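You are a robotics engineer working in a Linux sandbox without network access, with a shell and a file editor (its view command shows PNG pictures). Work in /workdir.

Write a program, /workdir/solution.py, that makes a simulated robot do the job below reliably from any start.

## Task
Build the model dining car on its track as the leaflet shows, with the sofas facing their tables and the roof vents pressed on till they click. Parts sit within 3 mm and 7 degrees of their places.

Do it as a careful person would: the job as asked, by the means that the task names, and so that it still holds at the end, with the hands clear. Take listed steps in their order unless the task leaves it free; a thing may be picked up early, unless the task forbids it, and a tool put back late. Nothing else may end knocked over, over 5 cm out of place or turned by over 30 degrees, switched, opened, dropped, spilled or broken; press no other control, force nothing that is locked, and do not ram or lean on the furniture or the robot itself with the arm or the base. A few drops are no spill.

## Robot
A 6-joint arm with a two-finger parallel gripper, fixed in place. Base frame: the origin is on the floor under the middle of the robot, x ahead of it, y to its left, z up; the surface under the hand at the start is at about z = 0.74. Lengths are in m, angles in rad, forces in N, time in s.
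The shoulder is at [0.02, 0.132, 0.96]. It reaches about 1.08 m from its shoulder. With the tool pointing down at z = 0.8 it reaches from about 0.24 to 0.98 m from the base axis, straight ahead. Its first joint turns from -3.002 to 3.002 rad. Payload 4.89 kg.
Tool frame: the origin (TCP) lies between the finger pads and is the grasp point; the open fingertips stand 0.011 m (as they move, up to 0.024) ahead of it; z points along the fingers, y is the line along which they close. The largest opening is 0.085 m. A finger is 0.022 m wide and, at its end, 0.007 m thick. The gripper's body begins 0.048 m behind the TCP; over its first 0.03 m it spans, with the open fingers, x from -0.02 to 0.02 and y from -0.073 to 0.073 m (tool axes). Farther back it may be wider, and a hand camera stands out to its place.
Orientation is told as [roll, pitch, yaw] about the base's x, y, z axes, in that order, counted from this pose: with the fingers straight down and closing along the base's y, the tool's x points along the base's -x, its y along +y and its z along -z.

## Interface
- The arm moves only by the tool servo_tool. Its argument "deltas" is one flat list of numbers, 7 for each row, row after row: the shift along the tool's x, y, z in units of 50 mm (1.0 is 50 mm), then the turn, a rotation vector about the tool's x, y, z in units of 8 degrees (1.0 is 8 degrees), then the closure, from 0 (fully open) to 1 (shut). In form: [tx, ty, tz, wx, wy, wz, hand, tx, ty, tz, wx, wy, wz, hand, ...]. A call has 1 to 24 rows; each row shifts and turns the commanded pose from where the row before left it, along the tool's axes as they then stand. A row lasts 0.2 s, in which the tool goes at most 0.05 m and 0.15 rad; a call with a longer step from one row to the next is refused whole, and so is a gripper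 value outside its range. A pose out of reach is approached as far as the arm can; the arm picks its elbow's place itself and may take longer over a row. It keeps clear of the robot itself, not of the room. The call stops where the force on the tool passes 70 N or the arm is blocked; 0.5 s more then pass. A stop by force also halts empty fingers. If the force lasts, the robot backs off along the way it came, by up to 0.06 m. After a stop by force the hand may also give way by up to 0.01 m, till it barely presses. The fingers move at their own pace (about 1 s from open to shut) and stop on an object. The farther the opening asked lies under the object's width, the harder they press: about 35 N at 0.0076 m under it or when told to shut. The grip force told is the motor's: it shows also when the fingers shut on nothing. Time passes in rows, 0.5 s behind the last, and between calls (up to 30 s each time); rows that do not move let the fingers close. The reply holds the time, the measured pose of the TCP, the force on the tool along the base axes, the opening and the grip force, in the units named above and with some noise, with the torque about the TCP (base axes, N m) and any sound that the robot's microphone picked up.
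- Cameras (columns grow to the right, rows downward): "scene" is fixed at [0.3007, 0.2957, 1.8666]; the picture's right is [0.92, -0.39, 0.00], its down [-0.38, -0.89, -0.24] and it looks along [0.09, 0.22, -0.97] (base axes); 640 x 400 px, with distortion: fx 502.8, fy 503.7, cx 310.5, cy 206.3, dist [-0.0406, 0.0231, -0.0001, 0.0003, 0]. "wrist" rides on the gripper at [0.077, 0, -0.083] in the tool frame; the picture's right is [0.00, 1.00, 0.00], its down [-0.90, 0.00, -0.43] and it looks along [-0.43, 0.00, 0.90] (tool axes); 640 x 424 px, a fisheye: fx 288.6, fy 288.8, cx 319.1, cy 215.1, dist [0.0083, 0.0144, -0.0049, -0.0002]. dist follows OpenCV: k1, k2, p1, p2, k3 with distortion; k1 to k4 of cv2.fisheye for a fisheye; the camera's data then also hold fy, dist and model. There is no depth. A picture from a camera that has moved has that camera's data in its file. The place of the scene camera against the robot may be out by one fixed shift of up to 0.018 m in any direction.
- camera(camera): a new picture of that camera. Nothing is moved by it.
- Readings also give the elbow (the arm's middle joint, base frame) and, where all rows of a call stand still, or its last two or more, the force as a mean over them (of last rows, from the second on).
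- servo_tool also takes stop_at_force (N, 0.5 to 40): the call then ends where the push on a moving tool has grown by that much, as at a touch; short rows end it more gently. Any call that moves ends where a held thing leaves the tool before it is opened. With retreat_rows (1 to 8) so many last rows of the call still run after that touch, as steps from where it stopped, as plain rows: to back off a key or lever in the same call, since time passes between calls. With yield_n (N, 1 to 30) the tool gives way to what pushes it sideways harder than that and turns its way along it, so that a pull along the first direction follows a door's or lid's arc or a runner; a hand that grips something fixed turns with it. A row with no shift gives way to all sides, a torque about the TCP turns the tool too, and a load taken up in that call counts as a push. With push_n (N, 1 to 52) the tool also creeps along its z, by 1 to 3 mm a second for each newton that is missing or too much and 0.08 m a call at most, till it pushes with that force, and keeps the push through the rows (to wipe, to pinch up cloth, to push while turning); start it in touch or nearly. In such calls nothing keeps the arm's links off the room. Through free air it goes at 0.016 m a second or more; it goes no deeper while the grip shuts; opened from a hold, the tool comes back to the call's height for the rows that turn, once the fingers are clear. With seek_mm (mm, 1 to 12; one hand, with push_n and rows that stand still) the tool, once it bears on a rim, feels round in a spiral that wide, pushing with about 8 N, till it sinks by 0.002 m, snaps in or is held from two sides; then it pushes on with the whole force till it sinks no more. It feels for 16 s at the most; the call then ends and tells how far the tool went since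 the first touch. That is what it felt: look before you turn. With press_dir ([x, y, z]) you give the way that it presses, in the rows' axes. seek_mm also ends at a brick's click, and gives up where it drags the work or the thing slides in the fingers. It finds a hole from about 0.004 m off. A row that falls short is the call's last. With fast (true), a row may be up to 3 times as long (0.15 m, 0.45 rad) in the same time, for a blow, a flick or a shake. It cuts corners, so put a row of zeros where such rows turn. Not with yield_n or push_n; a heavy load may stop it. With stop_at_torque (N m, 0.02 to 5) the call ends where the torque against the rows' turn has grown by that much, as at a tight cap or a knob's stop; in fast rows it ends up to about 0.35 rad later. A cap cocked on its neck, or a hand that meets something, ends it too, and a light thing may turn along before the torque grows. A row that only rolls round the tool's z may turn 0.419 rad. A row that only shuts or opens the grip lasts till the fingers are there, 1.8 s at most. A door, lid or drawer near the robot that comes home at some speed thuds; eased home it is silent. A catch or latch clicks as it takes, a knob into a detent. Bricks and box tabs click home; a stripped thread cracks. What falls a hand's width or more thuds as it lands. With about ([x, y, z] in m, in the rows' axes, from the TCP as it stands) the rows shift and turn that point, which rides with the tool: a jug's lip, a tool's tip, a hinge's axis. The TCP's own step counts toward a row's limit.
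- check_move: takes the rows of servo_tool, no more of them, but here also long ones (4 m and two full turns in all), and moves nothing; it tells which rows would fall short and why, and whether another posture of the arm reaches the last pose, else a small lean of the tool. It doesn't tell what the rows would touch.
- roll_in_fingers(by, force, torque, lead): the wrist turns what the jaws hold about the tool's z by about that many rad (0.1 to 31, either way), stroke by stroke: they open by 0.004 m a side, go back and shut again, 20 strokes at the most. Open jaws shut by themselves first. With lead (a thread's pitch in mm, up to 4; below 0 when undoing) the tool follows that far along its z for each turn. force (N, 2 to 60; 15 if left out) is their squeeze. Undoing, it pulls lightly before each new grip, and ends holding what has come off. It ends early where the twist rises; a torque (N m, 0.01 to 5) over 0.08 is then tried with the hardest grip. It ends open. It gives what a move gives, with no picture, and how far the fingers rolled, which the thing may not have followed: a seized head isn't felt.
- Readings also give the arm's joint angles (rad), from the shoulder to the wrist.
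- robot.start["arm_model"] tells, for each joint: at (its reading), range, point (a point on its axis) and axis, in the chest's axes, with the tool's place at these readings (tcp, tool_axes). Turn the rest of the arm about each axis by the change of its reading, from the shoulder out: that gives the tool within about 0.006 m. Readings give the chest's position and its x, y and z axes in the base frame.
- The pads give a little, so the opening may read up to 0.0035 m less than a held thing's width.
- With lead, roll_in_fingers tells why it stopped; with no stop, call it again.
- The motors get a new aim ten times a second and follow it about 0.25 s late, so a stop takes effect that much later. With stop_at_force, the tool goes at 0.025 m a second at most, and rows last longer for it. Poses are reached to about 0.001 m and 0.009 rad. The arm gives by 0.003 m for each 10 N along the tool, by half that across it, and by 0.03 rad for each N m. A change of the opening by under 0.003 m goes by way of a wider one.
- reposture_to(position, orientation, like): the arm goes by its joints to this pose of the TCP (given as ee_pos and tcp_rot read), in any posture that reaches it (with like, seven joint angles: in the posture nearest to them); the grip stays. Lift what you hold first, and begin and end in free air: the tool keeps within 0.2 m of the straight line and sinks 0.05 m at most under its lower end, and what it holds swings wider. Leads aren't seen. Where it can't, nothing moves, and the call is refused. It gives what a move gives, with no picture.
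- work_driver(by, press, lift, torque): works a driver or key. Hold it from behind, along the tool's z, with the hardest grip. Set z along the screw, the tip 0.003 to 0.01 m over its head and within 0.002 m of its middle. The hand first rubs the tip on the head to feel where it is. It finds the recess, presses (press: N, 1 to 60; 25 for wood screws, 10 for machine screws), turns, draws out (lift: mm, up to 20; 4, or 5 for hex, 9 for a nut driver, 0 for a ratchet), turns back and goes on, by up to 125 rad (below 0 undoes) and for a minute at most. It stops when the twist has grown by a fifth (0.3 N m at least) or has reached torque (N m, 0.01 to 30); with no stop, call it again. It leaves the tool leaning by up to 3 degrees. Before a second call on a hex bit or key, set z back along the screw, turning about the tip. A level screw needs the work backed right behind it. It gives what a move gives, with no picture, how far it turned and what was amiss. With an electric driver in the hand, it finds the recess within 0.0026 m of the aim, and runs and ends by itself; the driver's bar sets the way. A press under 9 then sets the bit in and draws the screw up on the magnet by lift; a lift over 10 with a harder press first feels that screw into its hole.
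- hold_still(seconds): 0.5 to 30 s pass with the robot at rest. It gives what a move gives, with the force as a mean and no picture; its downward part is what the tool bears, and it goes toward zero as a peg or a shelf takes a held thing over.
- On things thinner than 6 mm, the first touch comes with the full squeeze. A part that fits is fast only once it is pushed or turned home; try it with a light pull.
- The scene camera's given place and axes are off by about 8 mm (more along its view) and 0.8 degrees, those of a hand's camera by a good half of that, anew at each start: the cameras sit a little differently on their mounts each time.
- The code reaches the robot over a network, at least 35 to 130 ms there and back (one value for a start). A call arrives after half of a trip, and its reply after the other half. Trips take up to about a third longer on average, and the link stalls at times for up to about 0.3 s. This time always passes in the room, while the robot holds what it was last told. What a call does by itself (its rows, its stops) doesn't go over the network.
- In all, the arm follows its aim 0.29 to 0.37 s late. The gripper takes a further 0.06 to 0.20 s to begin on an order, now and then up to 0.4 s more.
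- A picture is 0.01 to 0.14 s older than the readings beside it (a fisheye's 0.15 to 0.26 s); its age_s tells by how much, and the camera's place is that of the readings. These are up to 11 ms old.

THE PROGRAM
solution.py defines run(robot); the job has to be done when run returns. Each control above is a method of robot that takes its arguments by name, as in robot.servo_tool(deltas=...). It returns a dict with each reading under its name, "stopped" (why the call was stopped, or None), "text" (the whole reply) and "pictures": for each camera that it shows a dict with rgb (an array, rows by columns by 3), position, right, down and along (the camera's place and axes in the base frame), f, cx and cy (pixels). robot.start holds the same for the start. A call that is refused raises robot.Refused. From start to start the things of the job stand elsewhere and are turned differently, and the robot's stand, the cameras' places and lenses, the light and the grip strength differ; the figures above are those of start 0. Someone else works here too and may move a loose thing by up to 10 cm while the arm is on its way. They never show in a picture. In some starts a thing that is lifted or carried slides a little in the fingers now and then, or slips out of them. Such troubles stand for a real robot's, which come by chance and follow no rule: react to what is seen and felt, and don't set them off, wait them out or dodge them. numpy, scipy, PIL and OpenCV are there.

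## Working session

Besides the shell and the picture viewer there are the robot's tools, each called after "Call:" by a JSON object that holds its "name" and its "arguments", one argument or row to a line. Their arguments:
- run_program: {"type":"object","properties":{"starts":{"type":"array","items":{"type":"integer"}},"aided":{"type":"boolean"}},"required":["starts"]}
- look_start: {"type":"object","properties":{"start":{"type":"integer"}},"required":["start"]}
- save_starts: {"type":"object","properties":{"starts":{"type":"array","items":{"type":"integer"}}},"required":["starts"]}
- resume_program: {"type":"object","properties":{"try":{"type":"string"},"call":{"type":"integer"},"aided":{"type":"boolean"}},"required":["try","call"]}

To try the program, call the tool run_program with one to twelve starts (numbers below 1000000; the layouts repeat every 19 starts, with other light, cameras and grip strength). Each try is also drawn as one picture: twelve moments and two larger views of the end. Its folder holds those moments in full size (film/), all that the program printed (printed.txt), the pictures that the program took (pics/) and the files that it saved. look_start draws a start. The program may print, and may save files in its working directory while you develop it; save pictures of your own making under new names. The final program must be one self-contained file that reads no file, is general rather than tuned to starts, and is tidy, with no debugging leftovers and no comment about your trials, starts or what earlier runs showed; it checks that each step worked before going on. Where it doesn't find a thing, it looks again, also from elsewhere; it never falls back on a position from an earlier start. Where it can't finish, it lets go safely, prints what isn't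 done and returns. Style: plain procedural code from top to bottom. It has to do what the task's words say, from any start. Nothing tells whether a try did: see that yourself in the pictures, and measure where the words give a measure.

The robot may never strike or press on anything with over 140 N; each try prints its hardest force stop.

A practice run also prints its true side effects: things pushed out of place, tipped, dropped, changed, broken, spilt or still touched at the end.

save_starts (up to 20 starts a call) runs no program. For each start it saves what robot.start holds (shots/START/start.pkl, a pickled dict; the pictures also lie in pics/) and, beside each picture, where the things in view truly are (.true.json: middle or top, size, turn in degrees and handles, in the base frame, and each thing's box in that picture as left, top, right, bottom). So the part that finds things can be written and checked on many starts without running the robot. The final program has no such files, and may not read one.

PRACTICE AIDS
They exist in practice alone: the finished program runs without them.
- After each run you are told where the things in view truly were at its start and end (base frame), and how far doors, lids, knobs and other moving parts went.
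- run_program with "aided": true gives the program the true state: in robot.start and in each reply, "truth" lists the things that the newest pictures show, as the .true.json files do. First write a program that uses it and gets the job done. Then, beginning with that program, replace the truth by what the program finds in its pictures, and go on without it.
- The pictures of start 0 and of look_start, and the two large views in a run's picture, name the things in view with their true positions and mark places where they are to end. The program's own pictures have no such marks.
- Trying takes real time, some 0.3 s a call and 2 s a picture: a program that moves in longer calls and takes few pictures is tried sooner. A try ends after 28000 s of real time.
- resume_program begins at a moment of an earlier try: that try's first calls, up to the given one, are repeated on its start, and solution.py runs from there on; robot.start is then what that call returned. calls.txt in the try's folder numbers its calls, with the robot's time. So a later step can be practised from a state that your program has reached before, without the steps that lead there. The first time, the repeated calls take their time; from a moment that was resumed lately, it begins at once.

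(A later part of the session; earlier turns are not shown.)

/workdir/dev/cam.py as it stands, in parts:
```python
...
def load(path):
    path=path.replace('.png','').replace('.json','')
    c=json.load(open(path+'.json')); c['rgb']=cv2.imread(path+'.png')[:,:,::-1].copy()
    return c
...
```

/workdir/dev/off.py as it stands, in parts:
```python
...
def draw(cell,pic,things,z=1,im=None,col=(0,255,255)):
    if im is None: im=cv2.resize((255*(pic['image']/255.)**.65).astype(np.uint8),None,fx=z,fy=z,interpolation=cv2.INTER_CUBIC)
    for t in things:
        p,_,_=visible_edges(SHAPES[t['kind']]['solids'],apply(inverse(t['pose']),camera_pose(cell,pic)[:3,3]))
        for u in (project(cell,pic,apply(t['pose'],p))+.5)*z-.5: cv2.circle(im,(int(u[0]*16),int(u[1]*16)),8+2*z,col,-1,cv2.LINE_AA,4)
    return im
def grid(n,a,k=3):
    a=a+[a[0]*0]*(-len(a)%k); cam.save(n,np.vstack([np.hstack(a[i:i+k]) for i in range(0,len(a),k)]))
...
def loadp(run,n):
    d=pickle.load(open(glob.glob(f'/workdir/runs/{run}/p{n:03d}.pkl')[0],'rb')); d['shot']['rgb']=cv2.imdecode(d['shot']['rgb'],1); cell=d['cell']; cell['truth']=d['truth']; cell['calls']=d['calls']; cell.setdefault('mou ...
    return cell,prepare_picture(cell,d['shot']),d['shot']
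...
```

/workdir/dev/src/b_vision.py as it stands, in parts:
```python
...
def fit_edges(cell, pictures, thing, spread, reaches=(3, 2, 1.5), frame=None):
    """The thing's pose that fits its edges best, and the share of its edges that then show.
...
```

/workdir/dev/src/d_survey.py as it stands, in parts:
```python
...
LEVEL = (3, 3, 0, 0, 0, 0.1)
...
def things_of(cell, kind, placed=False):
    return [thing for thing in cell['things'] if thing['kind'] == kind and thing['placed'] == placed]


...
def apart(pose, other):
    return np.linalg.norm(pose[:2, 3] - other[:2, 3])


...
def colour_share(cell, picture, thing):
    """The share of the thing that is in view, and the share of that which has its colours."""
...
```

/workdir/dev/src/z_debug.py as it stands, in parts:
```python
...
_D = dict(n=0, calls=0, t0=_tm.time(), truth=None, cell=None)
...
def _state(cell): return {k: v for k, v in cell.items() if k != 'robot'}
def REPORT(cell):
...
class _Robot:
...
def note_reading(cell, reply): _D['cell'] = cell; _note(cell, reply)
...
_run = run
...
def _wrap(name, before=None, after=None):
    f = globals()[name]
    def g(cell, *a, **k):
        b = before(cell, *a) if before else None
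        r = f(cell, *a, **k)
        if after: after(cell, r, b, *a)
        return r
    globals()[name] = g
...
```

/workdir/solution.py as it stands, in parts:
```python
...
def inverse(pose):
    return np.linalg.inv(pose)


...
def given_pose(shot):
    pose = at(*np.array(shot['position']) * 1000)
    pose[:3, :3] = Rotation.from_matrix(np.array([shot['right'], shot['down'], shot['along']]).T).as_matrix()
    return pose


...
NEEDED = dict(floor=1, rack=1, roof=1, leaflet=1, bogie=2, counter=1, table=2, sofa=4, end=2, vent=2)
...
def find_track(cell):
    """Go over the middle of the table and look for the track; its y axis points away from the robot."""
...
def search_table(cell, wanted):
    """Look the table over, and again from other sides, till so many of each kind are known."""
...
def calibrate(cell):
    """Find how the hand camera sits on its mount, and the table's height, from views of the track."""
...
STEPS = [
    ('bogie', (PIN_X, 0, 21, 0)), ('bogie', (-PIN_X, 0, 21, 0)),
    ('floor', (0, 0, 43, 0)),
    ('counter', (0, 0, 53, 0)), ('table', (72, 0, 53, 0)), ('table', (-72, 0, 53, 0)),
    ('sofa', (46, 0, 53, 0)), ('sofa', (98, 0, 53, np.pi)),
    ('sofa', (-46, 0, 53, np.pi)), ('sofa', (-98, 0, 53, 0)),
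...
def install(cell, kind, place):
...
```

```bash
cd /workdir; cat dev/src/e_build.py dev/src/y_main.py dev/src/z_debug.py dev/make.sh dev/off.py
```

```text
# ---------------------------------------------------------------- taking a part

# Width between the fingers, height of the fingertips over the part's foot, and how far the
# grip is off the middle so that the camera sees the part's near end.
GRIPS = dict(bogie=(46, 9, 0), floor=(58, 2, 0), counter=(36, 6, 0), table=(36, 7, 0), sofa=(36, 3, 0),
             end=(58, 30, 0), wall=(4, 35, 33), roof=(58, 2, 45), vent=(17, 2.5, 0))
SPARE_OPENING = 11


def look_at(cell, thing):
    """Look closely at a loose thing; returns it as it now stands, or None if it isn't about there."""
    point, kind = thing['pose'][:3, 3], thing['kind']
    set_opening(cell, 85)
    picture = look_from(cell, views_of(point, 100 + 0.7 * SHAPES[kind]['radius'],
                                       heading(point) + np.array([0, 0.7, -0.7, 1.4, -1.4])))
    if picture is None:
        return None
    fresh = identify(cell, picture, kind, *point[:2]) if kind != 'wall' else None
    if fresh:
        thing.update(fresh)
    update_things(cell, picture)
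    nearest = min(things_of(cell, kind), key=lambda other: np.linalg.norm(other['pose'][:3, 3] - point), default=None)
    return nearest if nearest and np.linalg.norm(nearest['pose'][:3, 3] - point) < 20 else None


def plan_grip(cell, thing, seat):
    """The best (pose of the thing, tool in its frame) that is free both where it stands and at its seat."""
    kind = thing['kind']
    width, tip, shift = GRIPS[kind]
    twins = dict(sofa=[0], end=[0], vent=np.arange(12) * np.pi / 6).get(kind, [0, np.pi])
    hand = hand_solids(width + SPARE_OPENING)
    points = obstacle_points(cell, thing)
    outward = apply(inverse(cell['track']['pose']), seat[:3, 3])[0] * cell['track']['pose'][:3, 0]
    options = []
    for yaw in (0, np.pi):
        grip = tool_pose((-shift * np.cos(yaw), 0, tip + finger_reach(width)), yaw)
        for twin in twins:
            pose = thing['pose'] @ at(yaw=twin)
            room = min(clearance(cell, at(z=z) @ pose @ grip, hand, points) for z in (0, 25))
            turn = abs(wrap(yaw_and_tilt(pose @ grip)[0] - neutral_yaw(pose[:3, 3])))
            if room > 1.5:
                options.append((min(room, 8) + 3 * ((seat @ grip)[:3, 0] @ outward > 20) - turn, pose, grip))
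    for _, pose, grip in sorted(options, key=lambda option: -option[0]):
        if reachable(cell, at(z=60) @ pose @ grip) and reachable(cell, pose @ grip):
            return pose, grip
    return None


def pick_up(cell, thing, grip, width):
    """Take the thing with the tool at grip in its frame; False if it wasn't there to take."""
    cloud = apply(thing['pose'], SHAPES[thing['kind']]['cloud'])
    tool = thing['pose'] @ grip
    top = cloud[np.hypot(*(cloud[:, :2] - tool[:2, 3]).T) < 45, 2].max()
    above = at(z=top + 8 + finger_reach(width) - tool[2, 3])
    set_opening(cell, width + SPARE_OPENING)
    travel(cell, above @ tool)
    picture = photograph(cell)
    pose, quality = fit_edges(cell, [picture], thing, LEVEL, (6, 3, 1.5))
    if quality < 0.55 or colour_share(cell, picture, dict(thing, pose=pose))[1] < 0.6:
        return False
    thing['pose'] = pose
    settle(cell, above @ pose @ grip, 1.0)
    if move_to(cell, pose @ grip, step=4, stop_at_force=5):
        settle(cell, pose @ grip, 0.7)
        set_opening(cell, 0)
        if abs(cell['gap'] - width) < 3:
            seen = inverse(cell['tool']) @ pose
            in_hand = inverse(grip)
            in_hand[[0, 2], 3] = seen[[0, 2], 3]
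            thing['in hand'] = rigid(turn=(0, turn_of(seen @ grip)[1], 0)) @ in_hand
            thing['in hand'][:3, 3] = in_hand[:3, 3]
            thing['width'], cell['held'] = cell['gap'], thing
            if 'slot' in thing:
                cell['full slots'].remove(thing.pop('slot'))
            return True
        set_opening(cell, width + SPARE_OPENING)
    move_to(cell, above @ cell['tool'], step=10)
    return False


def measure_in_hand(cell, picture):
    """See how the held part sits in the fingers; False if it doesn't show there."""
    held = cell['held']
    held['pose'] = picture['tool'] @ held['in hand']
    pose, quality = fit_edges(cell, [picture], held, (1, 0.2, 0.05, 0.001, 0.002, 0.002), (4, 2, 1.5), picture['tool'])
    held['in hand'] = inverse(picture['tool']) @ pose
    return quality > 0.5


def let_go(cell):
    """Open the fingers a little and lift them clear of the part."""
    held = cell['held']
    cell['held'] = None
    set_opening(cell, held['width'] + 9)
    move_to(cell, at(z=55) @ cell['tool'], step=10)


# ---------------------------------------------------------------- setting a part in its place

# The leaflet's steps: each part with its place on the track (x, y, height over the table, yaw).
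STEPS = [
    ('bogie', (PIN_X, 0, 21, 0)), ('bogie', (-PIN_X, 0, 21, 0)),
    ('floor', (0, 0, 43, 0)),
    ('counter', (0, 0, 53, 0)), ('table', (72, 0, 53, 0)), ('table', (-72, 0, 53, 0)),
    ('sofa', (46, 0, 53, 0)), ('sofa', (98, 0, 53, np.pi)),
    ('sofa', (-46, 0, 53, np.pi)), ('sofa', (-98, 0, 53, 0)),
    ('end', (ROD_X, 0, 53, np.pi)), ('end', (-ROD_X, 0, 53, 0)),
    ('wall', (0, SLOT_Y, 53, 0)), ('wall', (0, -SLOT_Y, 53, 0)),
    ('roof', (0, 0, 103, 0)),
    ('vent', (ROD_X, 0, 118, 0)), ('vent', (-ROD_X, 0, 118, 0))]

# Height over the seat at which a part first meets its guides, how far out these are, and the aim needed.
FITS = dict(bogie=(8, 10, 0.5), floor=(8.5, 112, 0.9), counter=(5.2, 10, 0.45), table=(5.2, 10, 0.45),
            sofa=(5.2, 10, 0.45), end=(73.2, 15, 0.5), wall=(50, 131, 0.5), roof=(23.2, 137, 0.9),
            vent=(8.2, 0, 0.4))


def between(right, left, z):
    return at(*(right[:2] + left[:2]) / 2, z, heading(right - left))


def seat_of(cell, kind, place):
    """Where the part goes, reckoned from the parts that carry it as they were last seen."""
    x, y, z, yaw = place
    if kind == 'bogie':
        return cell['track']['pose'] @ at(*place)
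    if kind == 'floor':
        return between(*(bogie['pose'][:3, 3] for bogie in things_of(cell, 'bogie', True)), cell['table'] + z)
    if kind == 'wall':
        right, left = (end['pose'] for end in things_of(cell, 'end', True))
        return between(apply(right, (SLOT_X, -y, 0)), apply(left, (SLOT_X, y, 0)), cell['table'] + z)
    return things_of(cell, 'floor', True)[0]['pose'] @ at(x, y, z - 43, yaw)


def measure_car(cell, picture):
    """Measure anew the parts of the car that carry others: they shift a little within their play."""
    for kind in ('bogie', 'floor', 'end'):
        for thing in things_of(cell, kind, True):
            if apart(thing['pose'], picture['tool']) < SHAPES[kind]['radius'] + 95:
                pose, quality = fit_edges(cell, [picture], thing, (0.5, 0.5, 0, 0, 0, 0.5 / SHAPES[kind]['radius']))
                if quality > 0.6:
                    thing['pose'] = pose


def align(cell, goal, span, tolerance):
    """Bring the held part to the goal; the arm's aim is coarse, so it may take several tries."""
    held = cell['held']
    for tries in range(14):
        level, height = offset(held['pose'], goal, span)
        if level < tolerance * (1 + tries / 20) and height < 1 + span / 150:
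            break
        move_to(cell, goal @ inverse(held['in hand']))


def lower(cell, seat, entry):
    """Let the held part down by feel; returns how high over its seat it got stuck, or about 0."""
    held, free = cell['held'], cell['force']
    stops = 0
    while True:
        height = held['pose'][2, 3] - seat[2, 3]
        drop, step = (height + 1.5, 0.8) if height < 11 else (6, 0.8) if height > entry - 2 else (height - 8, 3)
        stops += not move_to(cell, at(z=-drop) @ cell['tool'], step=step, stop_at_force=3)
        height, side = held['pose'][2, 3] - seat[2, 3], (cell['force'] - free)[:2]
        if height < 0.8 or stops > 2 or stops and height > entry - 1.5:
            return height
        if np.linalg.norm(side) > 1:
            move_to(cell, at(*0.2 * side) @ cell['tool'])


def insert(cell, kind, place):
    """Carry the held part to its place and set it in; False if it wouldn't go."""
    held = cell['held']
    entry, span, tolerance = FITS[kind]
    hover = at(z=entry + 2.5)
    travel(cell, at(z=6) @ hover @ seat_of(cell, kind, place) @ inverse(held['in hand']))
    for x, y in ((0, 0), (0, 0), (0.8, 0), (-0.8, 0), (0, 0.8), (0, -0.8)):
        picture = photograph(cell)
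        if not measure_in_hand(cell, picture):
            return False
        measure_car(cell, picture)
        seat = seat_of(cell, kind, place) @ at(x, y)
        move_to(cell, hover @ seat @ inverse(held['in hand']), step=5)
        align(cell, hover @ seat, span, tolerance)
        height = lower(cell, seat, entry)
        if kind == 'vent' and height < entry - 2:
            return press_home(cell, seat)
        if height < 0.8:
            return True
        move_to(cell, at(z=entry + 4 - height) @ cell['tool'], step=5)
    return False


def press_home(cell, seat):
    """Press the held vent down on its rod till it clicks."""
    for force in (8, 15, 25, 35):
        follow(cell, [cell['tool']], rest=9, push_n=force)
        if 'click' in cell['reply']['text']:
            return True
    return False


def install(cell, kind, place):
    for _ in range(6):
        search_table(cell, {kind: 1})
        if not things_of(cell, kind):
            raise Unfinished(f'no {kind} was found')
        seat = seat_of(cell, kind, place)
        if kind == 'wall':
            for end in things_of(cell, 'end', True):
                view = end['pose'] @ tool_pose((0, 0, 115), np.pi)
                measure_car(cell, look_from(cell, [view]))
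        thing = look_at(cell, min(things_of(cell, kind), key=lambda thing: apart(thing['pose'], seat)))
        plan = thing and plan_grip(cell, thing, seat)
        if not plan:
            continue
        thing['pose'], grip = plan
        if not pick_up(cell, thing, grip, GRIPS[kind][0]):
            continue
        if not insert(cell, kind, place):
            raise Unfinished(f'the {kind} would not go in')
        let_go(cell)
        picture = photograph(cell)
        thing['pose'] = seat_of(cell, kind, place)
        thing['placed'] = True
        measure_car(cell, picture)
        CHECK(cell, picture, thing, place)
        return
    raise Unfinished(f'the {kind} could not be picked up')


def run(robot):
    cell = {'robot': robot, 'things': [], 'held': None, 'closure': 0.0, 'table': 740.0, 'full slots': [-1, 1],
            'camera fix': np.eye(4), 'reading offset': np.zeros(3), 'table tone': np.array([-0.2, -0.35, 4.4])}
    note_reading(cell, robot.start)
    cell['mount'] = inverse(cell['tool']) @ given_pose(robot.start['pictures']['wrist'])
    done = 0
    try:
        cell['track'] = find_track(cell)
        calibrate(cell)
        cell['things'].append(cell['track'])
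        search_table(cell, NEEDED)
        REPORT(cell)
        for kind, place in STEPS:
            install(cell, kind, place)
            done += 1
    except Unfinished as trouble:
        print(f'Not finished: {trouble}. Not in place:', ', '.join(kind for kind, _ in STEPS[done:]))
    REPORT(cell)


# ================= dev hooks (not in the final program)
import pickle as _pk, time as _tm
np.set_printoptions(precision=2, suppress=True, linewidth=220)
_D = dict(n=0, calls=0, t0=_tm.time(), truth=None, cell=None)
def _xya(p): return np.array([p[0, 3], p[1, 3], p[2, 3], np.degrees(heading(p[:3, 0]))])
def _v6(p): return np.r_[p[:3, 3], turn_of(p) * 1000]
_F = open('log.txt', 'w')
def LOG(*a): print('[%d %.0fs]' % (_D['calls'], _D['cell']['reply']['clock'] if _D['cell'] else 0), *a, flush=True, file=_F)
def _state(cell): return {k: v for k, v in cell.items() if k != 'robot'}
def REPORT(cell):
    LOG('fix', _v6(cell['camera fix']), cell['reading offset'], cell['mount'][:3, 3], 'table %.2f' % cell['table'], 'real %.0f' % (_tm.time() - _D['t0']))
    for t in sorted(cell['things'], key=lambda t: t['kind']): print('   ', t['kind'], _xya(t['pose']), '%.2f' % t['score'], t['placed'], file=_F)
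class _Robot:
    def __init__(s, r): s.r = r; s.start = r.start; s.Refused = r.Refused
    def __getattr__(s, n):
        f = getattr(s.r, n)
        def g(**k):
            q = f(**k); _D['calls'] += 1
            if q.get('truth'): _D['truth'] = q['truth']
            if n == 'check_move' and 'would fall short' in q: LOG('check_move', q['text'][17:110])
            elif n != 'camera' and n != 'check_move':
                if q.get('stopped') and _D.get('seat') is None: LOG('STOPPED', q['stopped'])
                extra = [l for l in q['text'].split('\n') if 'sound' in l.lower() or 'heard' in l.lower() or 'click' in l.lower() or 'thud' in l.lower()]
                if extra: LOG('SOUND', extra)
            return q
        return g
_note = note_reading
def note_reading(cell, reply): _D['cell'] = cell; _note(cell, reply)
_prep = prepare_picture
def prepare_picture(cell, shot):
    _D['n'] += 1; s = dict(shot); s['rgb'] = cv2.imencode('.png', shot['rgb'])[1]
    _pk.dump(dict(shot=s, cell=_state(cell), truth=_D['truth'], calls=_D['calls']), open('p%03d.pkl' % _D['n'], 'wb'))
    return _prep(cell, shot)
_upd = update_things
def update_things(cell, picture):
    b = {id(t): t for t in cell['things'] if t['kind'] != 'wall'}; t0 = _tm.time(); _upd(cell, picture); a = {id(t): t for t in cell['things'] if t['kind'] != 'wall'}
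    f = lambda t: '%s(%.0f,%.0f,%.0f|%.2f)' % (t['kind'], *_xya(t['pose'])[[0, 1, 3]], t['score'])
    LOG('p%03d' % _D['n'], _xya(cell['tool']).round(), '%.1fs' % (_tm.time() - t0), *['+' + f(t) for i, t in a.items() if i not in b], *['-' + f(t) for i, t in b.items() if i not in a])
_run = run
def run(robot): _run(_Robot(robot))
def _wrap(name, before=None, after=None):
    f = globals()[name]
    def g(cell, *a, **k):
        b = before(cell, *a) if before else None
        r = f(cell, *a, **k)
        if after: after(cell, r, b, *a)
        return r
    globals()[name] = g
def _truth(t):
    n = dict(floor='carriage floor', sofa='model sofa', table='model table', counter='model counter', end='carriage end', wall='window wall', roof='carriage roof', vent='roof vent').get(t['kind'], t['kind'])
    c = [x for x in _D['truth'] or [] if x['name'] == n]
    if not c: return ''
    x = min(c, key=lambda x: np.linalg.norm(np.array(x['centre'][:2]) * 1000 - t['pose'][:2, 3]))
    return 'truth %s yaw %s tilt %s foot %s' % ((np.array(x['centre']) * 1000).round().astype(int).tolist(), x['yaw'], x['tilt'], round(x['foot_top_z'][0] * 1000))
def CHECK(cell, picture, thing, place):
    seat = seat_of(cell, thing['kind'], place); pose, q = fit_edges(cell, [picture], thing, LEVEL)
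    LOG('CHECK p%03d' % _D['n'], thing['kind'], 'vs seat', _v6(inverse(seat) @ pose)[[0, 1, 5]], 'q %.2f' % q, _xya(pose), _truth(thing), 'real %.0f' % (_tm.time() - _D['t0']))
_wrap('install', lambda c, k, p: LOG('=====', k, p))
_wrap('plan_grip', None, lambda c, r, b, t, s: LOG('plan', None if r is None else (_xya(r[0]), round(np.degrees(yaw_and_tilt(r[0] @ r[1])[0]))), _truth(t)))
def _ap(c, r, b, t, g, w):
    LOG('pick', r, 'gap %.1f' % c['gap'], 'F', c['force'], _v6(t['in hand'] @ g) if r else '')
    if r and DEV_REF:
        p = photograph(c); t['pose'] = p['tool'] @ t['in hand']
        LOG('   ref p%03d' % _D['n'], *[(_v6(inverse(p['tool']) @ q @ inverse(t['in hand'])), round(u, 2)) for q, u in [fit_edges(c, [p], t, s, (4, 2, 1.5), p['tool']) for s in ((1, .5, .01, .001, .001, .002), (2, .5, 2, .01, .1, .02))]])
_wrap('pick_up', None, _ap)
def _am(c, r, b, p):
    t = c['held']; d = _v6(t['in hand'] @ inverse(b)); q, u = fit_edges(c, [p], t, (2, .5, 2, .01, .1, .02), (4, 2, 1.5), p['tool'])
    LOG('in hand p%03d' % _D['n'], r, d, 'free', _v6(inverse(p['tool']) @ q @ inverse(b)), '%.2f' % u, 'gap %.1f' % c['gap'], 'F', c['force'], 'M', c['reply']['moment'])
_wrap('measure_in_hand', lambda c, p: c['held']['in hand'], _am)
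_wrap('measure_car', lambda c, p: [(t, t['pose']) for t in c['things']], lambda c, r, b, p: LOG('car p%03d' % _D['n'], *['%s %s' % (t['kind'], _v6(inverse(q) @ t['pose'])[[0, 1, 5]]) for t, q in b if t['pose'] is not q]))
_wrap('align', lambda c, *a: _D['calls'], lambda c, r, b, g, s, tol: LOG('align', _D['calls'] - b, _v6(inverse(g) @ c['held']['pose'])))
def _bl(c, seat, e): _D['seat'] = seat
def _al(c, r, b, *a): _D['seat'] = None; LOG('lower ->', '%.2f' % r)
_wrap('lower', _bl, _al)
_wrap('press_home', lambda c, s: _bl(c, s, 0), lambda c, r, b, s: _al(c, r, b))
def _af(c, r, b, *a):
    s = _D.get('seat')
    if s is not None: LOG('    ', _v6(inverse(s) @ c['held']['pose']), 'F', s[:3, :3].T @ c['force'], 'M', s[:3, :3].T @ c['reply']['moment'], '' if r else 'stop')
_wrap('follow', None, _af)
DEV_REF = True
#!/bin/bash
cd /workdir/dev/src
if [ "$1" = final ]; then cat [a-y]*.py > /workdir/solution.py; else cat [a-z]*.py > /workdir/solution.py; fi
python -m py_compile /workdir/solution.py && wc -l /workdir/solution.py
# offline helpers: loads the program's source into this namespace
import sys,time,glob,pickle,json; sys.path.insert(0,'/workdir/dev')
for _f in sorted(glob.glob('/workdir/dev/src/[a-y]*.py')): exec(compile(open(_f).read(),_f,'exec'))
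import cam
np.set_printoptions(precision=2,suppress=True,linewidth=200)
FIX0=rigid((.12,.29,-6.45),(-2.4e-3,-6.37e-3,3.44e-3))
def toolof(r):
    t=at(*np.array(r['ee_pos'])*1000); t[:3,:3]=Rotation.from_euler('xyz',r['tcp_rot']).as_matrix()@np.diag([-1,1,-1]); return t
MOUNT=rigid((77,0,-83),np.array([-348.6,-348.8,1543.8])/1000)
def newcell(r,fix=np.eye(4),gap=85): return {'mount':MOUNT,'held':None,'tool':toolof(r),'gap':gap,'camera fix':fix,'table':740.,'things':[],'table tone':np.array([-.2,-.35,4.4])}
COL=np.array([(0,0,0),(0,110,0),(70,70,70),(150,150,150),(255,255,255),(230,190,130),(120,60,20),(0,60,255),(200,0,255),(255,230,0),(255,0,0)],np.uint8)
def draw(cell,pic,things,z=1,im=None,col=(0,255,255)):
    if im is None: im=cv2.resize((255*(pic['image']/255.)**.65).astype(np.uint8),None,fx=z,fy=z,interpolation=cv2.INTER_CUBIC)
    for t in things:
        p,_,_=visible_edges(SHAPES[t['kind']]['solids'],apply(inverse(t['pose']),camera_pose(cell,pic)[:3,3]))
        for u in (project(cell,pic,apply(t['pose'],p))+.5)*z-.5: cv2.circle(im,(int(u[0]*16),int(u[1]*16)),8+2*z,col,-1,cv2.LINE_AA,4)
    return im
def grid(n,a,k=3):
    a=a+[a[0]*0]*(-len(a)%k); cam.save(n,np.vstack([np.hstack(a[i:i+k]) for i in range(0,len(a),k)]))
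def xya(p): return np.array([p[0,3],p[1,3],p[2,3],np.degrees(heading(p[:3,0]))])
KIND={'bogie':'bogie','carriage floor':'floor','model sofa':'sofa','model table':'table','model counter':'counter','carriage end':'end','window wall':'wall','carriage roof':'roof','roof vent':'vent'}
def loadp(run,n):
    d=pickle.load(open(glob.glob(f'/workdir/runs/{run}/p{n:03d}.pkl')[0],'rb')); d['shot']['rgb']=cv2.imdecode(d['shot']['rgb'],1); cell=d['cell']; cell['truth']=d['truth']; cell['calls']=d['calls']; cell.setdefault('mount',MOUNT)
    return cell,prepare_picture(cell,d['shot']),d['shot']
def v6(p): return np.r_[p[:3,3],turn_of(p)*1000]
def errdraw(cell,pic,thing,pose=None,z=3,box=None,size=600):
    pose=thing['pose'] if pose is None else pose
    e=find_edges(cell,pic,thing,pose,1.5); r,_=edge_errors(cell,e,pose,pose); uv=project(cell,pic,apply(pose,e['points']))
    ctr=(uv.min(0)+uv.max(0))/2 if box is None else np.array(box)
    if z is None: z=size/(np.ptp(uv,axis=0).max()+24)
    M=np.array([[z,0,size/2-z*ctr[0]],[0,z,size/2-z*ctr[1]]])
    im=cv2.warpAffine((255*(pic['image']/255.)**.6).astype(np.uint8),M,(size,size),flags=cv2.INTER_CUBIC)
    for u,x,w in zip(uv,r,e['weights']):
        p=M@[*u,1]; cv2.circle(im,(int(p[0]*16),int(p[1]*16)),20,(0,0,255) if w<0.1 else (0,255,255) if abs(x)<0.4 else (255,0,0),-1,cv2.LINE_AA,4)
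    return im
```

```bash
cd /workdir; cat > /tmp/t1.py <<'E'
exec(open('/workdir/dev/off.py').read())
ims=[]
for n in (29,31,36,38):
    cell,pic,shot=loadp('012_start0',n)
    t=min(things_of(cell,'bogie'),key=lambda t:apart(t['pose'],cell['tool']))
    pose,q=fit_edges(cell,[pic],t,LEVEL,(6,3,1.5))
    print(n,q,colour_share(cell,pic,t),colour_share(cell,pic,dict(t,pose=pose)))
    ims.append(draw(cell,pic,[dict(t,pose=pose)])); ims.append(COL[pic['labels']])
grid('/tmp/a.png',ims,2)
E
python /tmp/t1.py; cat dev/cam.py | head -40
```

```text
29 0.7712252857232536 (1.0, np.float64(0.9444444444444444)) (0.18253968253968253, np.float64(0.5652173913043478))
31 0.73322139636234 (1.0, np.float64(0.9365079365079365)) (0.18253968253968253, np.float64(0.6086956521739131))
36 0.8423743923888966 (1.0, np.float64(0.8492063492063492)) (0.1746031746031746, np.float64(0.5909090909090909))
38 0.8277193095948961 (1.0, np.float64(0.8809523809523809)) (0.11904761904761904, np.float64(0.4))
import numpy as np, cv2, json, pickle
from scipy.spatial.transform import Rotation as Rot
np.set_printoptions(precision=4,suppress=True,linewidth=200)
def load(path):
    path=path.replace('.png','').replace('.json','')
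    c=json.load(open(path+'.json')); c['rgb']=cv2.imread(path+'.png')[:,:,::-1].copy()
    return c
def Rc(c):
    M=np.array([c['right'],c['down'],c['along']],float).T
    u,_,vt=np.linalg.svd(M); return u@vt
def proj(c,P):
    P=np.atleast_2d(P); q=(P-np.array(c['position']))@Rc(c); k=c['dist']
    if c['model']=='fisheye':
        r=np.hypot(q[:,0],q[:,1])+1e-12; t=np.arctan2(r,q[:,2]); t2=t*t
        d=t*(1+t2*(k[0]+t2*(k[1]+t2*(k[2]+t2*k[3]))))/r
        x,y=q[:,0]*d,q[:,1]*d
    else:
        a,b=q[:,0]/q[:,2],q[:,1]/q[:,2]; r2=a*a+b*b; g=1+r2*(k[0]+r2*(k[1]+r2*k[4]))
        x=a*g+2*k[2]*a*b+k[3]*(r2+2*a*a); y=b*g+k[2]*(r2+2*b*b)+2*k[3]*a*b
    return np.c_[c['f']*x+c['cx'],c['fy']*y+c['cy']]
def rays(c,uv):
    uv=np.atleast_2d(uv).astype(float); k=c['dist']
    x=(uv[:,0]-c['cx'])/c['f']; y=(uv[:,1]-c['cy'])/c['fy']
    if c['model']=='fisheye':
        d=np.hypot(x,y)+1e-12; t=d.copy()
        for _ in range(10):
            t2=t*t; t=d/(1+t2*(k[0]+t2*(k[1]+t2*(k[2]+t2*k[3]))))
        q=np.c_[x/d*np.sin(t),y/d*np.sin(t),np.cos(t)]
    else:
        a,b=x.copy(),y.copy()
        for _ in range(10):
            r2=a*a+b*b; g=1+r2*(k[0]+r2*(k[1]+r2*k[4]))
            a,b=(x-2*k[2]*a*b-k[3]*(r2+2*a*a))/g,(y-k[2]*(r2+2*b*b)-2*k[3]*a*b)/g
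        q=np.c_[a,b,np.ones_like(a)]; q/=np.linalg.norm(q,axis=1)[:,None]
    return q@Rc(c).T
def onz(c,uv,z):
    d=rays(c,uv); o=np.array(c['position']); return o+d*((z-o[2])/d[:,2])[:,None]
def pinhole(c,target,half,size=700,up=None):
    """virtual pinhole view centred on a 3D target; half = half width (m) at the target"""
    o=np.array(c['position']); a=np.array(target)-o; D=np.linalg.norm(a); a/=D
```

```bash
cd /workdir; head -20 runs/012_start0/calls.txt; tail -5 runs/012_start0/calls.txt; ls runs/012_start0 | head -80 | tr '\n' ' '
python - <<'E'
import re
p='/workdir/dev/src/e_build.py'; s=open(p).read()
s=s.replace("""    pose, quality = fit_edges(cell, [picture], thing, LEVEL, (6, 3, 1.5))
    if quality < 0.55 or colour_share(cell, picture, dict(thing, pose=pose))[1] < 0.6:
        return False
    thing['pose'] = pose
""","""    pose, quality = fit_edges(cell, [picture], thing, LEVEL, (6, 3, 1.5))
    if quality < 0.55 or colour_share(cell, picture, thing)[1] < 0.6:
        return False
    thing['pose'] = pose
""")
open(p,'w').write(s)
E
```

```text
1 0.4 s check_move
2 3.4 s servo_tool
3 3.5 s camera
4 4.3 s check_move
5 8.5 s servo_tool
6 9.9 s servo_tool
7 10.0 s camera
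8 10.8 s check_move
9 13.4 s servo_tool
10 13.5 s camera
11 14.5 s check_move
12 17.9 s servo_tool
13 18.0 s camera
14 18.9 s check_move
15 24.2 s servo_tool
16 24.3 s camera
17 25.3 s check_move
18 29.4 s servo_tool
19 29.6 s camera
20 30.4 s check_move
188 362.1 s check_move
189 362.2 s check_move
190 363.7 s servo_tool
191 368.1 s servo_tool
192 368.2 s camera
calls.txt film film.png log.txt p001.pkl p002.pkl p003.pkl p004.pkl p005.pkl p006.pkl p007.pkl p008.pkl p009.pkl p010.pkl p011.pkl p012.pkl p013.pkl p014.pkl p015.pkl p016.pkl p017.pkl p018.pkl p019.pkl p020.pkl p021.pkl p022.pkl p023.pkl p024.pkl p025.pkl p026.pkl p027.pkl p028.pkl p029.pkl p030.pkl p031.pkl p032.pkl p033.pkl p034.pkl p035.pkl p036.pkl p037.pkl p038.pkl p039.pkl p040.pkl p041.pkl p042.pkl p043.pkl p044.pkl p045.pkl p046.pkl pics printed.txt solution.py 
```

```bash
cd /workdir; cat > dev/src/y_main.py <<'E'
def prepare(cell):
    cell['track'] = find_track(cell)
    calibrate(cell)
    cell['things'].append(cell['track'])
    search_table(cell, NEEDED)


def run(robot):
    cell = {'robot': robot, 'things': [], 'held': None, 'closure': 0.0, 'table': 740.0, 'full slots': [-1, 1],
            'camera fix': np.eye(4), 'reading offset': np.zeros(3), 'table tone': np.array([-0.2, -0.35, 4.4])}
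    note_reading(cell, robot.start)
    cell['mount'] = inverse(cell['tool']) @ given_pose(robot.start['pictures']['wrist'])
    done = 0
    try:
        prepare(cell)
        for kind, place in STEPS:
            install(cell, kind, place)
            done += 1
    except Unfinished as trouble:
        print(f'Not finished: {trouble}. Not in place:', ', '.join(kind for kind, _ in STEPS[done:]))


E
python - <<'E'
p='/workdir/dev/src/z_debug.py'; s=open(p).read()
s=s.replace("""_run = run
def run(robot): _run(_Robot(robot))
""","""_run = run
RESUME = None
def run(robot):
    robot = _Robot(robot)
    try:
        if RESUME is None: return _run(robot)
        import base64, zlib
        d = _pk.loads(zlib.decompress(base64.b64decode(RESUME))); cell = d['cell']; cell['robot'] = robot; _D.update(cell=cell, calls=d['calls'], n=d['n'])
        for kind, place in STEPS[sum(t['placed'] for t in cell['things']) - 1:]: install(cell, kind, place)
    except Unfinished as e: print('Not finished', e)
    finally: REPORT(_D['cell'])
""")
s=s.replace("""_wrap('install', lambda c, k, p: LOG('=====', k, p))
""","""def _bi(c, k, p):
    i = sum(t['placed'] for t in c['things']) - 1; LOG('===== step', i, k, p)
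    _pk.dump(dict(cell=_state(c), calls=_D['calls'], n=_D['n']), open('s%02d.pkl' % i, 'wb'))
_wrap('install', _bi)
_wrap('prepare', None, lambda c, r, b: REPORT(c))
""")
open(p,'w').write(s)
E
cat > dev/make.sh <<'E'
#!/bin/bash
# make.sh | make.sh final | make.sh resume RUN FILE
cd /workdir/dev/src
if [ "$1" = final ]; then cat [a-y]*.py > /workdir/solution.py; else cat [a-z]*.py > /workdir/solution.py; fi
if [ "$1" = resume ]; then python - "$2" "$3" <<'P'
import sys,pickle,zlib,base64
d=pickle.load(open(f'/workdir/runs/{sys.argv[1]}/{sys.argv[2]}.pkl','rb')); d.pop('shot',0); d.setdefault('n',100); d['cell']['reply'].pop('truth',0); d['cell']['reply'].pop('pictures',0)
open('/workdir/solution.py','a').write('RESUME = %r\n'%base64.b64encode(zlib.compress(pickle.dumps(d))))
print('resume at call',d['calls'])
P
fi
python -m py_compile /workdir/solution.py && wc -l /workdir/solution.py
E
dev/make.sh resume 012_start0 p035
```

```text
resume at call 142
1113 /workdir/solution.py
```

Call:
{"name": "resume_program", "arguments": {
  "try": "012_start0",
  "call": 142,
  "aided": true
}}

```text
start 0: the program ran to its end; ended at 489 s after 125 calls; force stops 0; side effects: none; picture: runs/013_start0/film.png
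truly, at the start (base frame, m): bogie middle [0.188, 0.695, 0.755], turned 7.0 degrees; bogie middle [0.856, 0.302, 0.755], turned -71.0 degrees; carriage floor middle [0.405, 0.365, 0.781], turned 146.0 degrees; model sofa middle [0.309, 0.634, 0.754], turned -124.0 degrees; model sofa middle [0.286, 0.58, 0.754], turned 147.0 degrees; model sofa middle [0.622, 0.254, 0.754], turned -11.0 degrees; model sofa middle [0.657, 0.317, 0.754], turned 159.0 degrees; model table middle [0.378, 0.847, 0.75], turned -158.0 degrees; model table middle [0.251, 0.534, 0.75], turned 142.0 degrees; model counter middle [0.065, 0.66, 0.759], turned 31.0 degrees; carriage end middle [0.598, 0.154, 0.765], turned 78.0 degrees; carriage end middle [0.7, 0.21, 0.765], turned 175.0 degrees; window wall middle [0.304, 0.757, 0.771], turned -45.0 degrees; window wall middle [0.339, 0.792, 0.771], turned -45.0 degrees; carriage roof middle [0.559, 0.544, 0.748], turned -44.0 degrees; roof vent middle [0.673, 0.536, 0.747], turned -158.0 degrees
truly, at the end (base frame, m): bogie middle [0.39, 0.549, 0.776], turned -45.0 degrees; bogie middle [0.549, 0.391, 0.776], turned 135.0 degrees; carriage floor middle [0.469, 0.471, 0.824], turned 135.0 degrees; model sofa middle [0.309, 0.634, 0.754], turned -124.0 degrees; model sofa middle [0.286, 0.58, 0.754], turned 147.0 degrees; model sofa middle [0.622, 0.254, 0.754], turned -11.0 degrees; model sofa middle [0.657, 0.317, 0.754], turned 159.0 degrees; model table middle [0.378, 0.847, 0.75], turned -158.0 degrees; model table middle [0.251, 0.534, 0.75], turned 142.0 degrees; model counter middle [0.469, 0.471, 0.812], turned -45.0 degrees; carriage end middle [0.598, 0.154, 0.765], turned 78.0 degrees; carriage end middle [0.7, 0.21,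 0.765], turned 175.0 degrees; window wall middle [0.304, 0.757, 0.771], turned -45.0 degrees; window wall middle [0.339, 0.792, 0.771], turned -45.0 degrees; carriage roof middle [0.559, 0.544, 0.748], turned -44.0 degrees; roof vent middle [0.673, 0.536, 0.747], turned -158.0 degrees
Not finished the table could not be picked up
```

```bash
cd /workdir; cat runs/013_start0/log.txt | cut -c1-230
```

```text
[142 289s] ===== step 1 bogie (-112, 0, 21, 0)
[146 290s] p101 [ 190.  694.  869. -105.] 1.5s
[148 290s] plan (array([188.4 , 695.1 , 740.68,   7.07]), 7) truth [188, 695, 755] yaw 7.0 tilt 0 foot 740
[157 309s] pick True gap 46.1 F [-0.02 -0.21  0.01] [0.48 0.   0.46 0.   6.   0.  ]
[158 309s]    ref p103 (array([-0.1 ,  0.29,  0.  ,  0.03,  0.03,  0.37]), np.float64(0.75)) (array([-0.19,  0.31,  0.25,  2.34, -3.34,  0.73]), np.float64(0.75))
[160 313s] in hand p104 True [-0.14  0.21  0.01 -0.03  0.46  0.39] free [-0.44  0.24  0.29  2.69  2.78  2.53] 0.77 gap 46.1 F [ 0.06  0.04 -0.45] M [0.02, -0.01, -0.02]
[160 313s] car p104
[163 318s] align 2 [-0.09 -0.03  0.49 -3.97 -0.55  1.9 ]
[164 322s]      [-0.37 -0.25  0.19 -1.97 -0.54  0.92] F [0.28 0.42 0.1 ] M [0.03 0.01 0.04] stop
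[164 322s] lower -> 0.19
[167 326s] car p105 bogie [-0.52 -0.24  0.98]
[167 326s] CHECK p105 bogie vs seat [-0.56 -0.26  1.16] q 0.77 [390.75 550.04 761.68 -44.99] truth [391, 549, 776] yaw -45.0 tilt 0 foot 761 real 250
[167 326s] ===== step 2 floor (0, 0, 43, 0)
[171 333s] p106 [ 404.  365.  949. -138.] 2.7s
[173 333s] plan (array([404.97, 365.24, 740.68, -34.41]), -34) truth [405, 365, 781] yaw 146.0 tilt 0 foot 740
[176 344s] pick False gap 69.2 F [0.38 0.17 0.03] 
[180 351s] p108 [ 405.  366.  948. -138.] 2.7s +leaflet(480,157,135|1.59)
[185 360s] p109 [ 464.  316.  948. -146.] 2.1s
[187 360s] plan (array([463.81, 315.59, 740.68, -36.01]), -36) truth [464, 315, 781] yaw 144.0 tilt 0 foot 740
[195 379s] pick True gap 57.8 F [ 0.04 -0.02  0.32] [-0.34  0.   -0.52  0.    0.01  0.  ]
[196 379s]    ref p111 (array([-0.17,  0.18,  0.  ,  0.22, -0.47, -2.1 ]), np.float64(0.99)) (array([-0.16,  0.3 ,  0.02,  6.34, -1.22, -2.36]), np.float64(1.0))
[198 383s] in hand p112 True [-0.17  0.16  0.02  0.15 -0.5  -1.59] free [-0.18  0.27  0.1   6.26  0.04 -1.83] 0.99 gap 57.8 F [ 0.28 -0.03 -1.8 ] M [0.0, -0.01, -0.03]
[198 383s] car p112
[199 385s] align 0 [-0.69  0.4   0.98 -0.15  1.51  0.53]
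[200 388s]      [-0.44  0.47  6.38 -0.15 -0.49  0.53] F [0.78 0.18 0.95] M [-0.04 -0.05  0.  ] 
[201 389s]      [-0.44  0.47  6.28 -0.15 -0.49  0.53] F [ 1.51 -0.04  0.93] M [ 0.01 -0.07 -0.02] 
[202 391s]      [-0.23 -0.02  3.48 -0.15 -0.49  0.53] F [ 1.27 -0.99 -1.1 ] M [ 0.03 -0.04  0.02] stop
[203 392s]      [-0.3   0.05  3.68 -0.15 -0.49  0.53] F [ 0.57 -0.33 -1.24] M [ 0.05  0.01 -0.01] 
[204 394s]      [-0.37  0.3  -0.12  1.85 -0.49  0.53] F [ 0.18  0.4  -0.22] M [-0.01 -0.1  -0.02] 
[204 394s] lower -> -0.12
[207 398s] car p113 floor [-0.25  0.16  0.8 ]
[207 398s] CHECK p113 floor vs seat [-0.26  0.16  0.82] q 0.98 [469.89 471.07 783.68 -44.98] truth [469, 471, 824] yaw 135.0 tilt 0 foot 783 real 336
[207 398s] ===== step 3 counter (0, 0, 53, 0)
[212 408s] p114 [ 65. 660. 854. -95.] 1.0s
[214 408s] plan (array([ 64.69, 659.72, 740.68,  31.32]), 31) truth [65, 660, 759] yaw 31.0 tilt 0 foot 740
[224 427s] pick True gap 35.9 F [-0.12 -0.2   0.15] [ 0.3   0.    0.41  0.   -5.    0.  ]
[225 427s]    ref p116 (array([-0.03,  0.01,  0.  , -0.04, -0.07,  0.24]), np.float64(0.76)) (array([ 0.09, -0.02,  0.02, -1.56, -7.18,  2.91]), np.float64(0.76))
[228 434s] in hand p117 True [-0.09  0.05 -0.   -0.09 -0.25  0.32] free [  0.41   0.05  -0.33  -0.86 -14.71   5.25] 0.74 gap 35.9 F [ 0.2   0.07 -0.2 ] M [0.0, -0.01, -0.01]
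[228 434s] car p117 floor [-0.22  0.23  0.02]
[230 438s] align 1 [-0.14 -0.24  0.8   4.1  -7.25  2.79]
[231 440s]      [-0.63  0.96  4.    4.1  -7.25  2.79] F [-0.64 -0.35 -1.  ] M [-0.01  0.01 -0.01] stop
[231 440s] lower -> 4.00
[233 442s] in hand p118 True [ 0.04  0.01  0.   -0.02 -0.3   0.21] free [ 0.21 -0.   -0.03  0.74 -8.51  5.05] 0.75 gap 35.9 F [ 0.28 -0.13 -0.1 ] M [0.01, 0.01, 0.01]
[233 442s] car p118 floor [ 0.2   0.03 -0.13]
[236 446s] align 2 [-0.07  0.39 -0.2   2.1   1.45  2.71]
[237 449s]      [-0.84 -0.03  3.6   0.1   1.45  2.72] F [ 1.48  0.07 -0.3 ] M [-0.02  0.02  0.01] stop
[238 450s]      [-0.99 -0.17  3.8   0.1   1.45  2.72] F [0.65 0.23 0.27] M [-0.01  0.   -0.03] 
[239 452s]      [-0.7  -0.11  3.7   2.1   1.45  2.71] F [-0.14 -0.14 -1.1 ] M [ 0.02  0.01 -0.  ] stop
[240 454s]      [-0.77  0.04  0.1   0.1   1.45  2.72] F [-0.07 -1.34  1.  ] M [-0.04  0.03 -0.02] stop
[240 454s] lower -> 0.10
[243 457s] car p119 floor [-0.29 -0.19  0.45]
[243 457s] CHECK p119 counter vs seat [-0.51  0.35  3.7 ] q 0.99 [469.61 471.94 793.68 -44.75] truth [469, 471, 812] yaw -45.0 tilt 0 foot 793 real 408
[243 457s] ===== step 4 table (72, 0, 53, 0)
[247 466s] p120 [ 250.  534.  856. -115.] 1.0s
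[247 466s] plan None truth [251, 534, 750] yaw 142.0 tilt 0 foot 740
[251 471s] p121 [ 252.  534.  856. -115.] 0.7s
[251 471s] plan None truth [251, 534, 750] yaw 142.0 tilt 0 foot 740
[255 475s] p122 [ 251.  534.  855. -115.] 0.7s
[255 475s] plan None truth [251, 534, 750] yaw 142.0 tilt 0 foot 740
[259 480s] p123 [ 251.  533.  855. -115.] 0.6s
[259 480s] plan None truth [251, 534, 750] yaw 142.0 tilt 0 foot 740
[263 484s] p124 [ 251.  533.  855. -115.] 0.7s
[263 484s] plan None truth [251, 534, 750] yaw 142.0 tilt 0 foot 740
[267 488s] p125 [ 252.  535.  855. -115.] 1.2s
[267 488s] plan None truth [251, 534, 750] yaw 142.0 tilt 0 foot 740
[267 488s] fix [ 0.47  0.1  -6.84 -3.65 -7.31  4.38] [0.31 0.28 0.  ] [ 76.64  -0.03 -83.11] table 740.68 real 447
    bogie [549.13 391.52 761.68 -45.16] 1.83 True
    bogie [390.79 550.03 761.68 -45.  ] 1.75 True
    counter [470.06 471.26 793.68 -44.99] 1.94 True
    end [701.95 210.26 740.68  -4.9 ] 1.83 False
    end [ 597.65  152.23  740.68 -102.25] 1.72 False
    floor [469.72 471.33 783.68 -44.97] 1.79 True
    leaflet [479.64 156.96 740.68 134.9 ] 1.59 False
    rack [322.17 774.72 740.68 -45.2 ] 1.49 False
    roof [558.75 544.54 740.68 135.92] 1.31 False
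    sofa [622.61 254.29 740.68 168.6 ] 1.93 False
    sofa [285.91 580.38 740.68 -32.79] 1.93 False
    sofa [657.53 316.47 740.68 -21.  ] 1.83 False
    sofa [309.05 634.23 740.68  55.99] 1.79 False
    table [250.89 534.01 740.68 142.42] 1.94 False
    table [378.24 846.27 740.68  21.43] 1.80 False
    track [470.45 470.56 740.68 -45.05] 1.49 True
    vent [830.16 239.23 740.68   0.14] 1.65 False
    vent [673.47 538.86 740.68  -5.6 ] 1.66 False
    wall [304.43 757.11 746.68 -45.2 ] 1.49 False
    wall [339.91 792.34 746.68 -45.2 ] 1.49 False
```

```bash
cd /workdir; ls dev shots/0 shots/0/pics; python - <<'E'
import json,glob
d=json.load(open(glob.glob('/workdir/shots/0/pics/*scene.true.json')[0]))
print(type(d), d if not isinstance(d,(list,dict)) else '')
x=d if isinstance(d,list) else d
print(json.dumps(x)[:1500])
E
```

```text
dev:
P1.pkl
P2.pkl
P3.pkl
bund.py
cam.py
g1.py
g2.py
g3.py
g4.py
g5.py
leafmos.py
make.sh
off.py
src
things0.pkl
v1.py
v2.py
x1.py
xlib.py

shots/0:
pics
start.pkl

shots/0/pics:
000_scene.json
000_scene.png
000_scene.true.json
000_wrist.json
000_wrist.png
000_wrist.true.json
<class 'dict'> 
{"time_s": 0.0, "things": [{"name": "bogie", "centre": [0.188, 0.695, 0.755], "size": [0.066, 0.046, 0.03], "yaw": 7.0, "tilt": 0, "foot_top_z": [0.74, 0.77], "box": [177, 170, 212, 201]}, {"name": "bogie", "centre": [0.856, 0.302, 0.755], "size": [0.066, 0.046, 0.03], "yaw": -71.0, "tilt": 0, "foot_top_z": [0.74, 0.77], "box": [515, 210, 550, 244]}, {"name": "carriage floor", "centre": [0.405, 0.365, 0.781], "size": [0.3, 0.058, 0.083], "yaw": 146.0, "tilt": 0, "foot_top_z": [0.74, 0.823], "box": [270, 256, 408, 301]}, {"name": "model sofa", "centre": [0.309, 0.634, 0.754], "size": [0.018, 0.036, 0.029], "yaw": -124.0, "tilt": 0, "foot_top_z": [0.74,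 0.769], "box": [244, 185, 263, 196]}, {"name": "model sofa", "centre": [0.286, 0.58, 0.754], "size": [0.018, 0.036, 0.029], "yaw": 147.0, "tilt": 0, "foot_top_z": [0.74, 0.769], "box": [247, 205, 258, 224]}, {"name": "model sofa", "centre": [0.622, 0.254, 0.754], "size": [0.018, 0.036, 0.029], "yaw": -11.0, "tilt": 0, "foot_top_z": [0.74, 0.769], "box": [442, 279, 457, 297]}, {"name": "model sofa", "centre": [0.657, 0.317, 0.754], "size": [0.018, 0.036, 0.029], "yaw": 159.0, "tilt": 0, "foot_top_z": [0.74, 0.769], "box": [445, 247, 456, 265]}, {"name": "model table", "centre": [0.378, 0.847, 0.75], "size": [0.024, 0.036, 0.021], "yaw": -158.0, "tilt": 0, "foot_top_z": [0.74, 0.761], "box": [239, 92, 256, 110]}, {"name": "model table", "centre": [0.251, 0.534, 0.75], "size": [0.024, 0.036, 0.021], "yaw": 142.0, "tilt": 0, "foot_t
```

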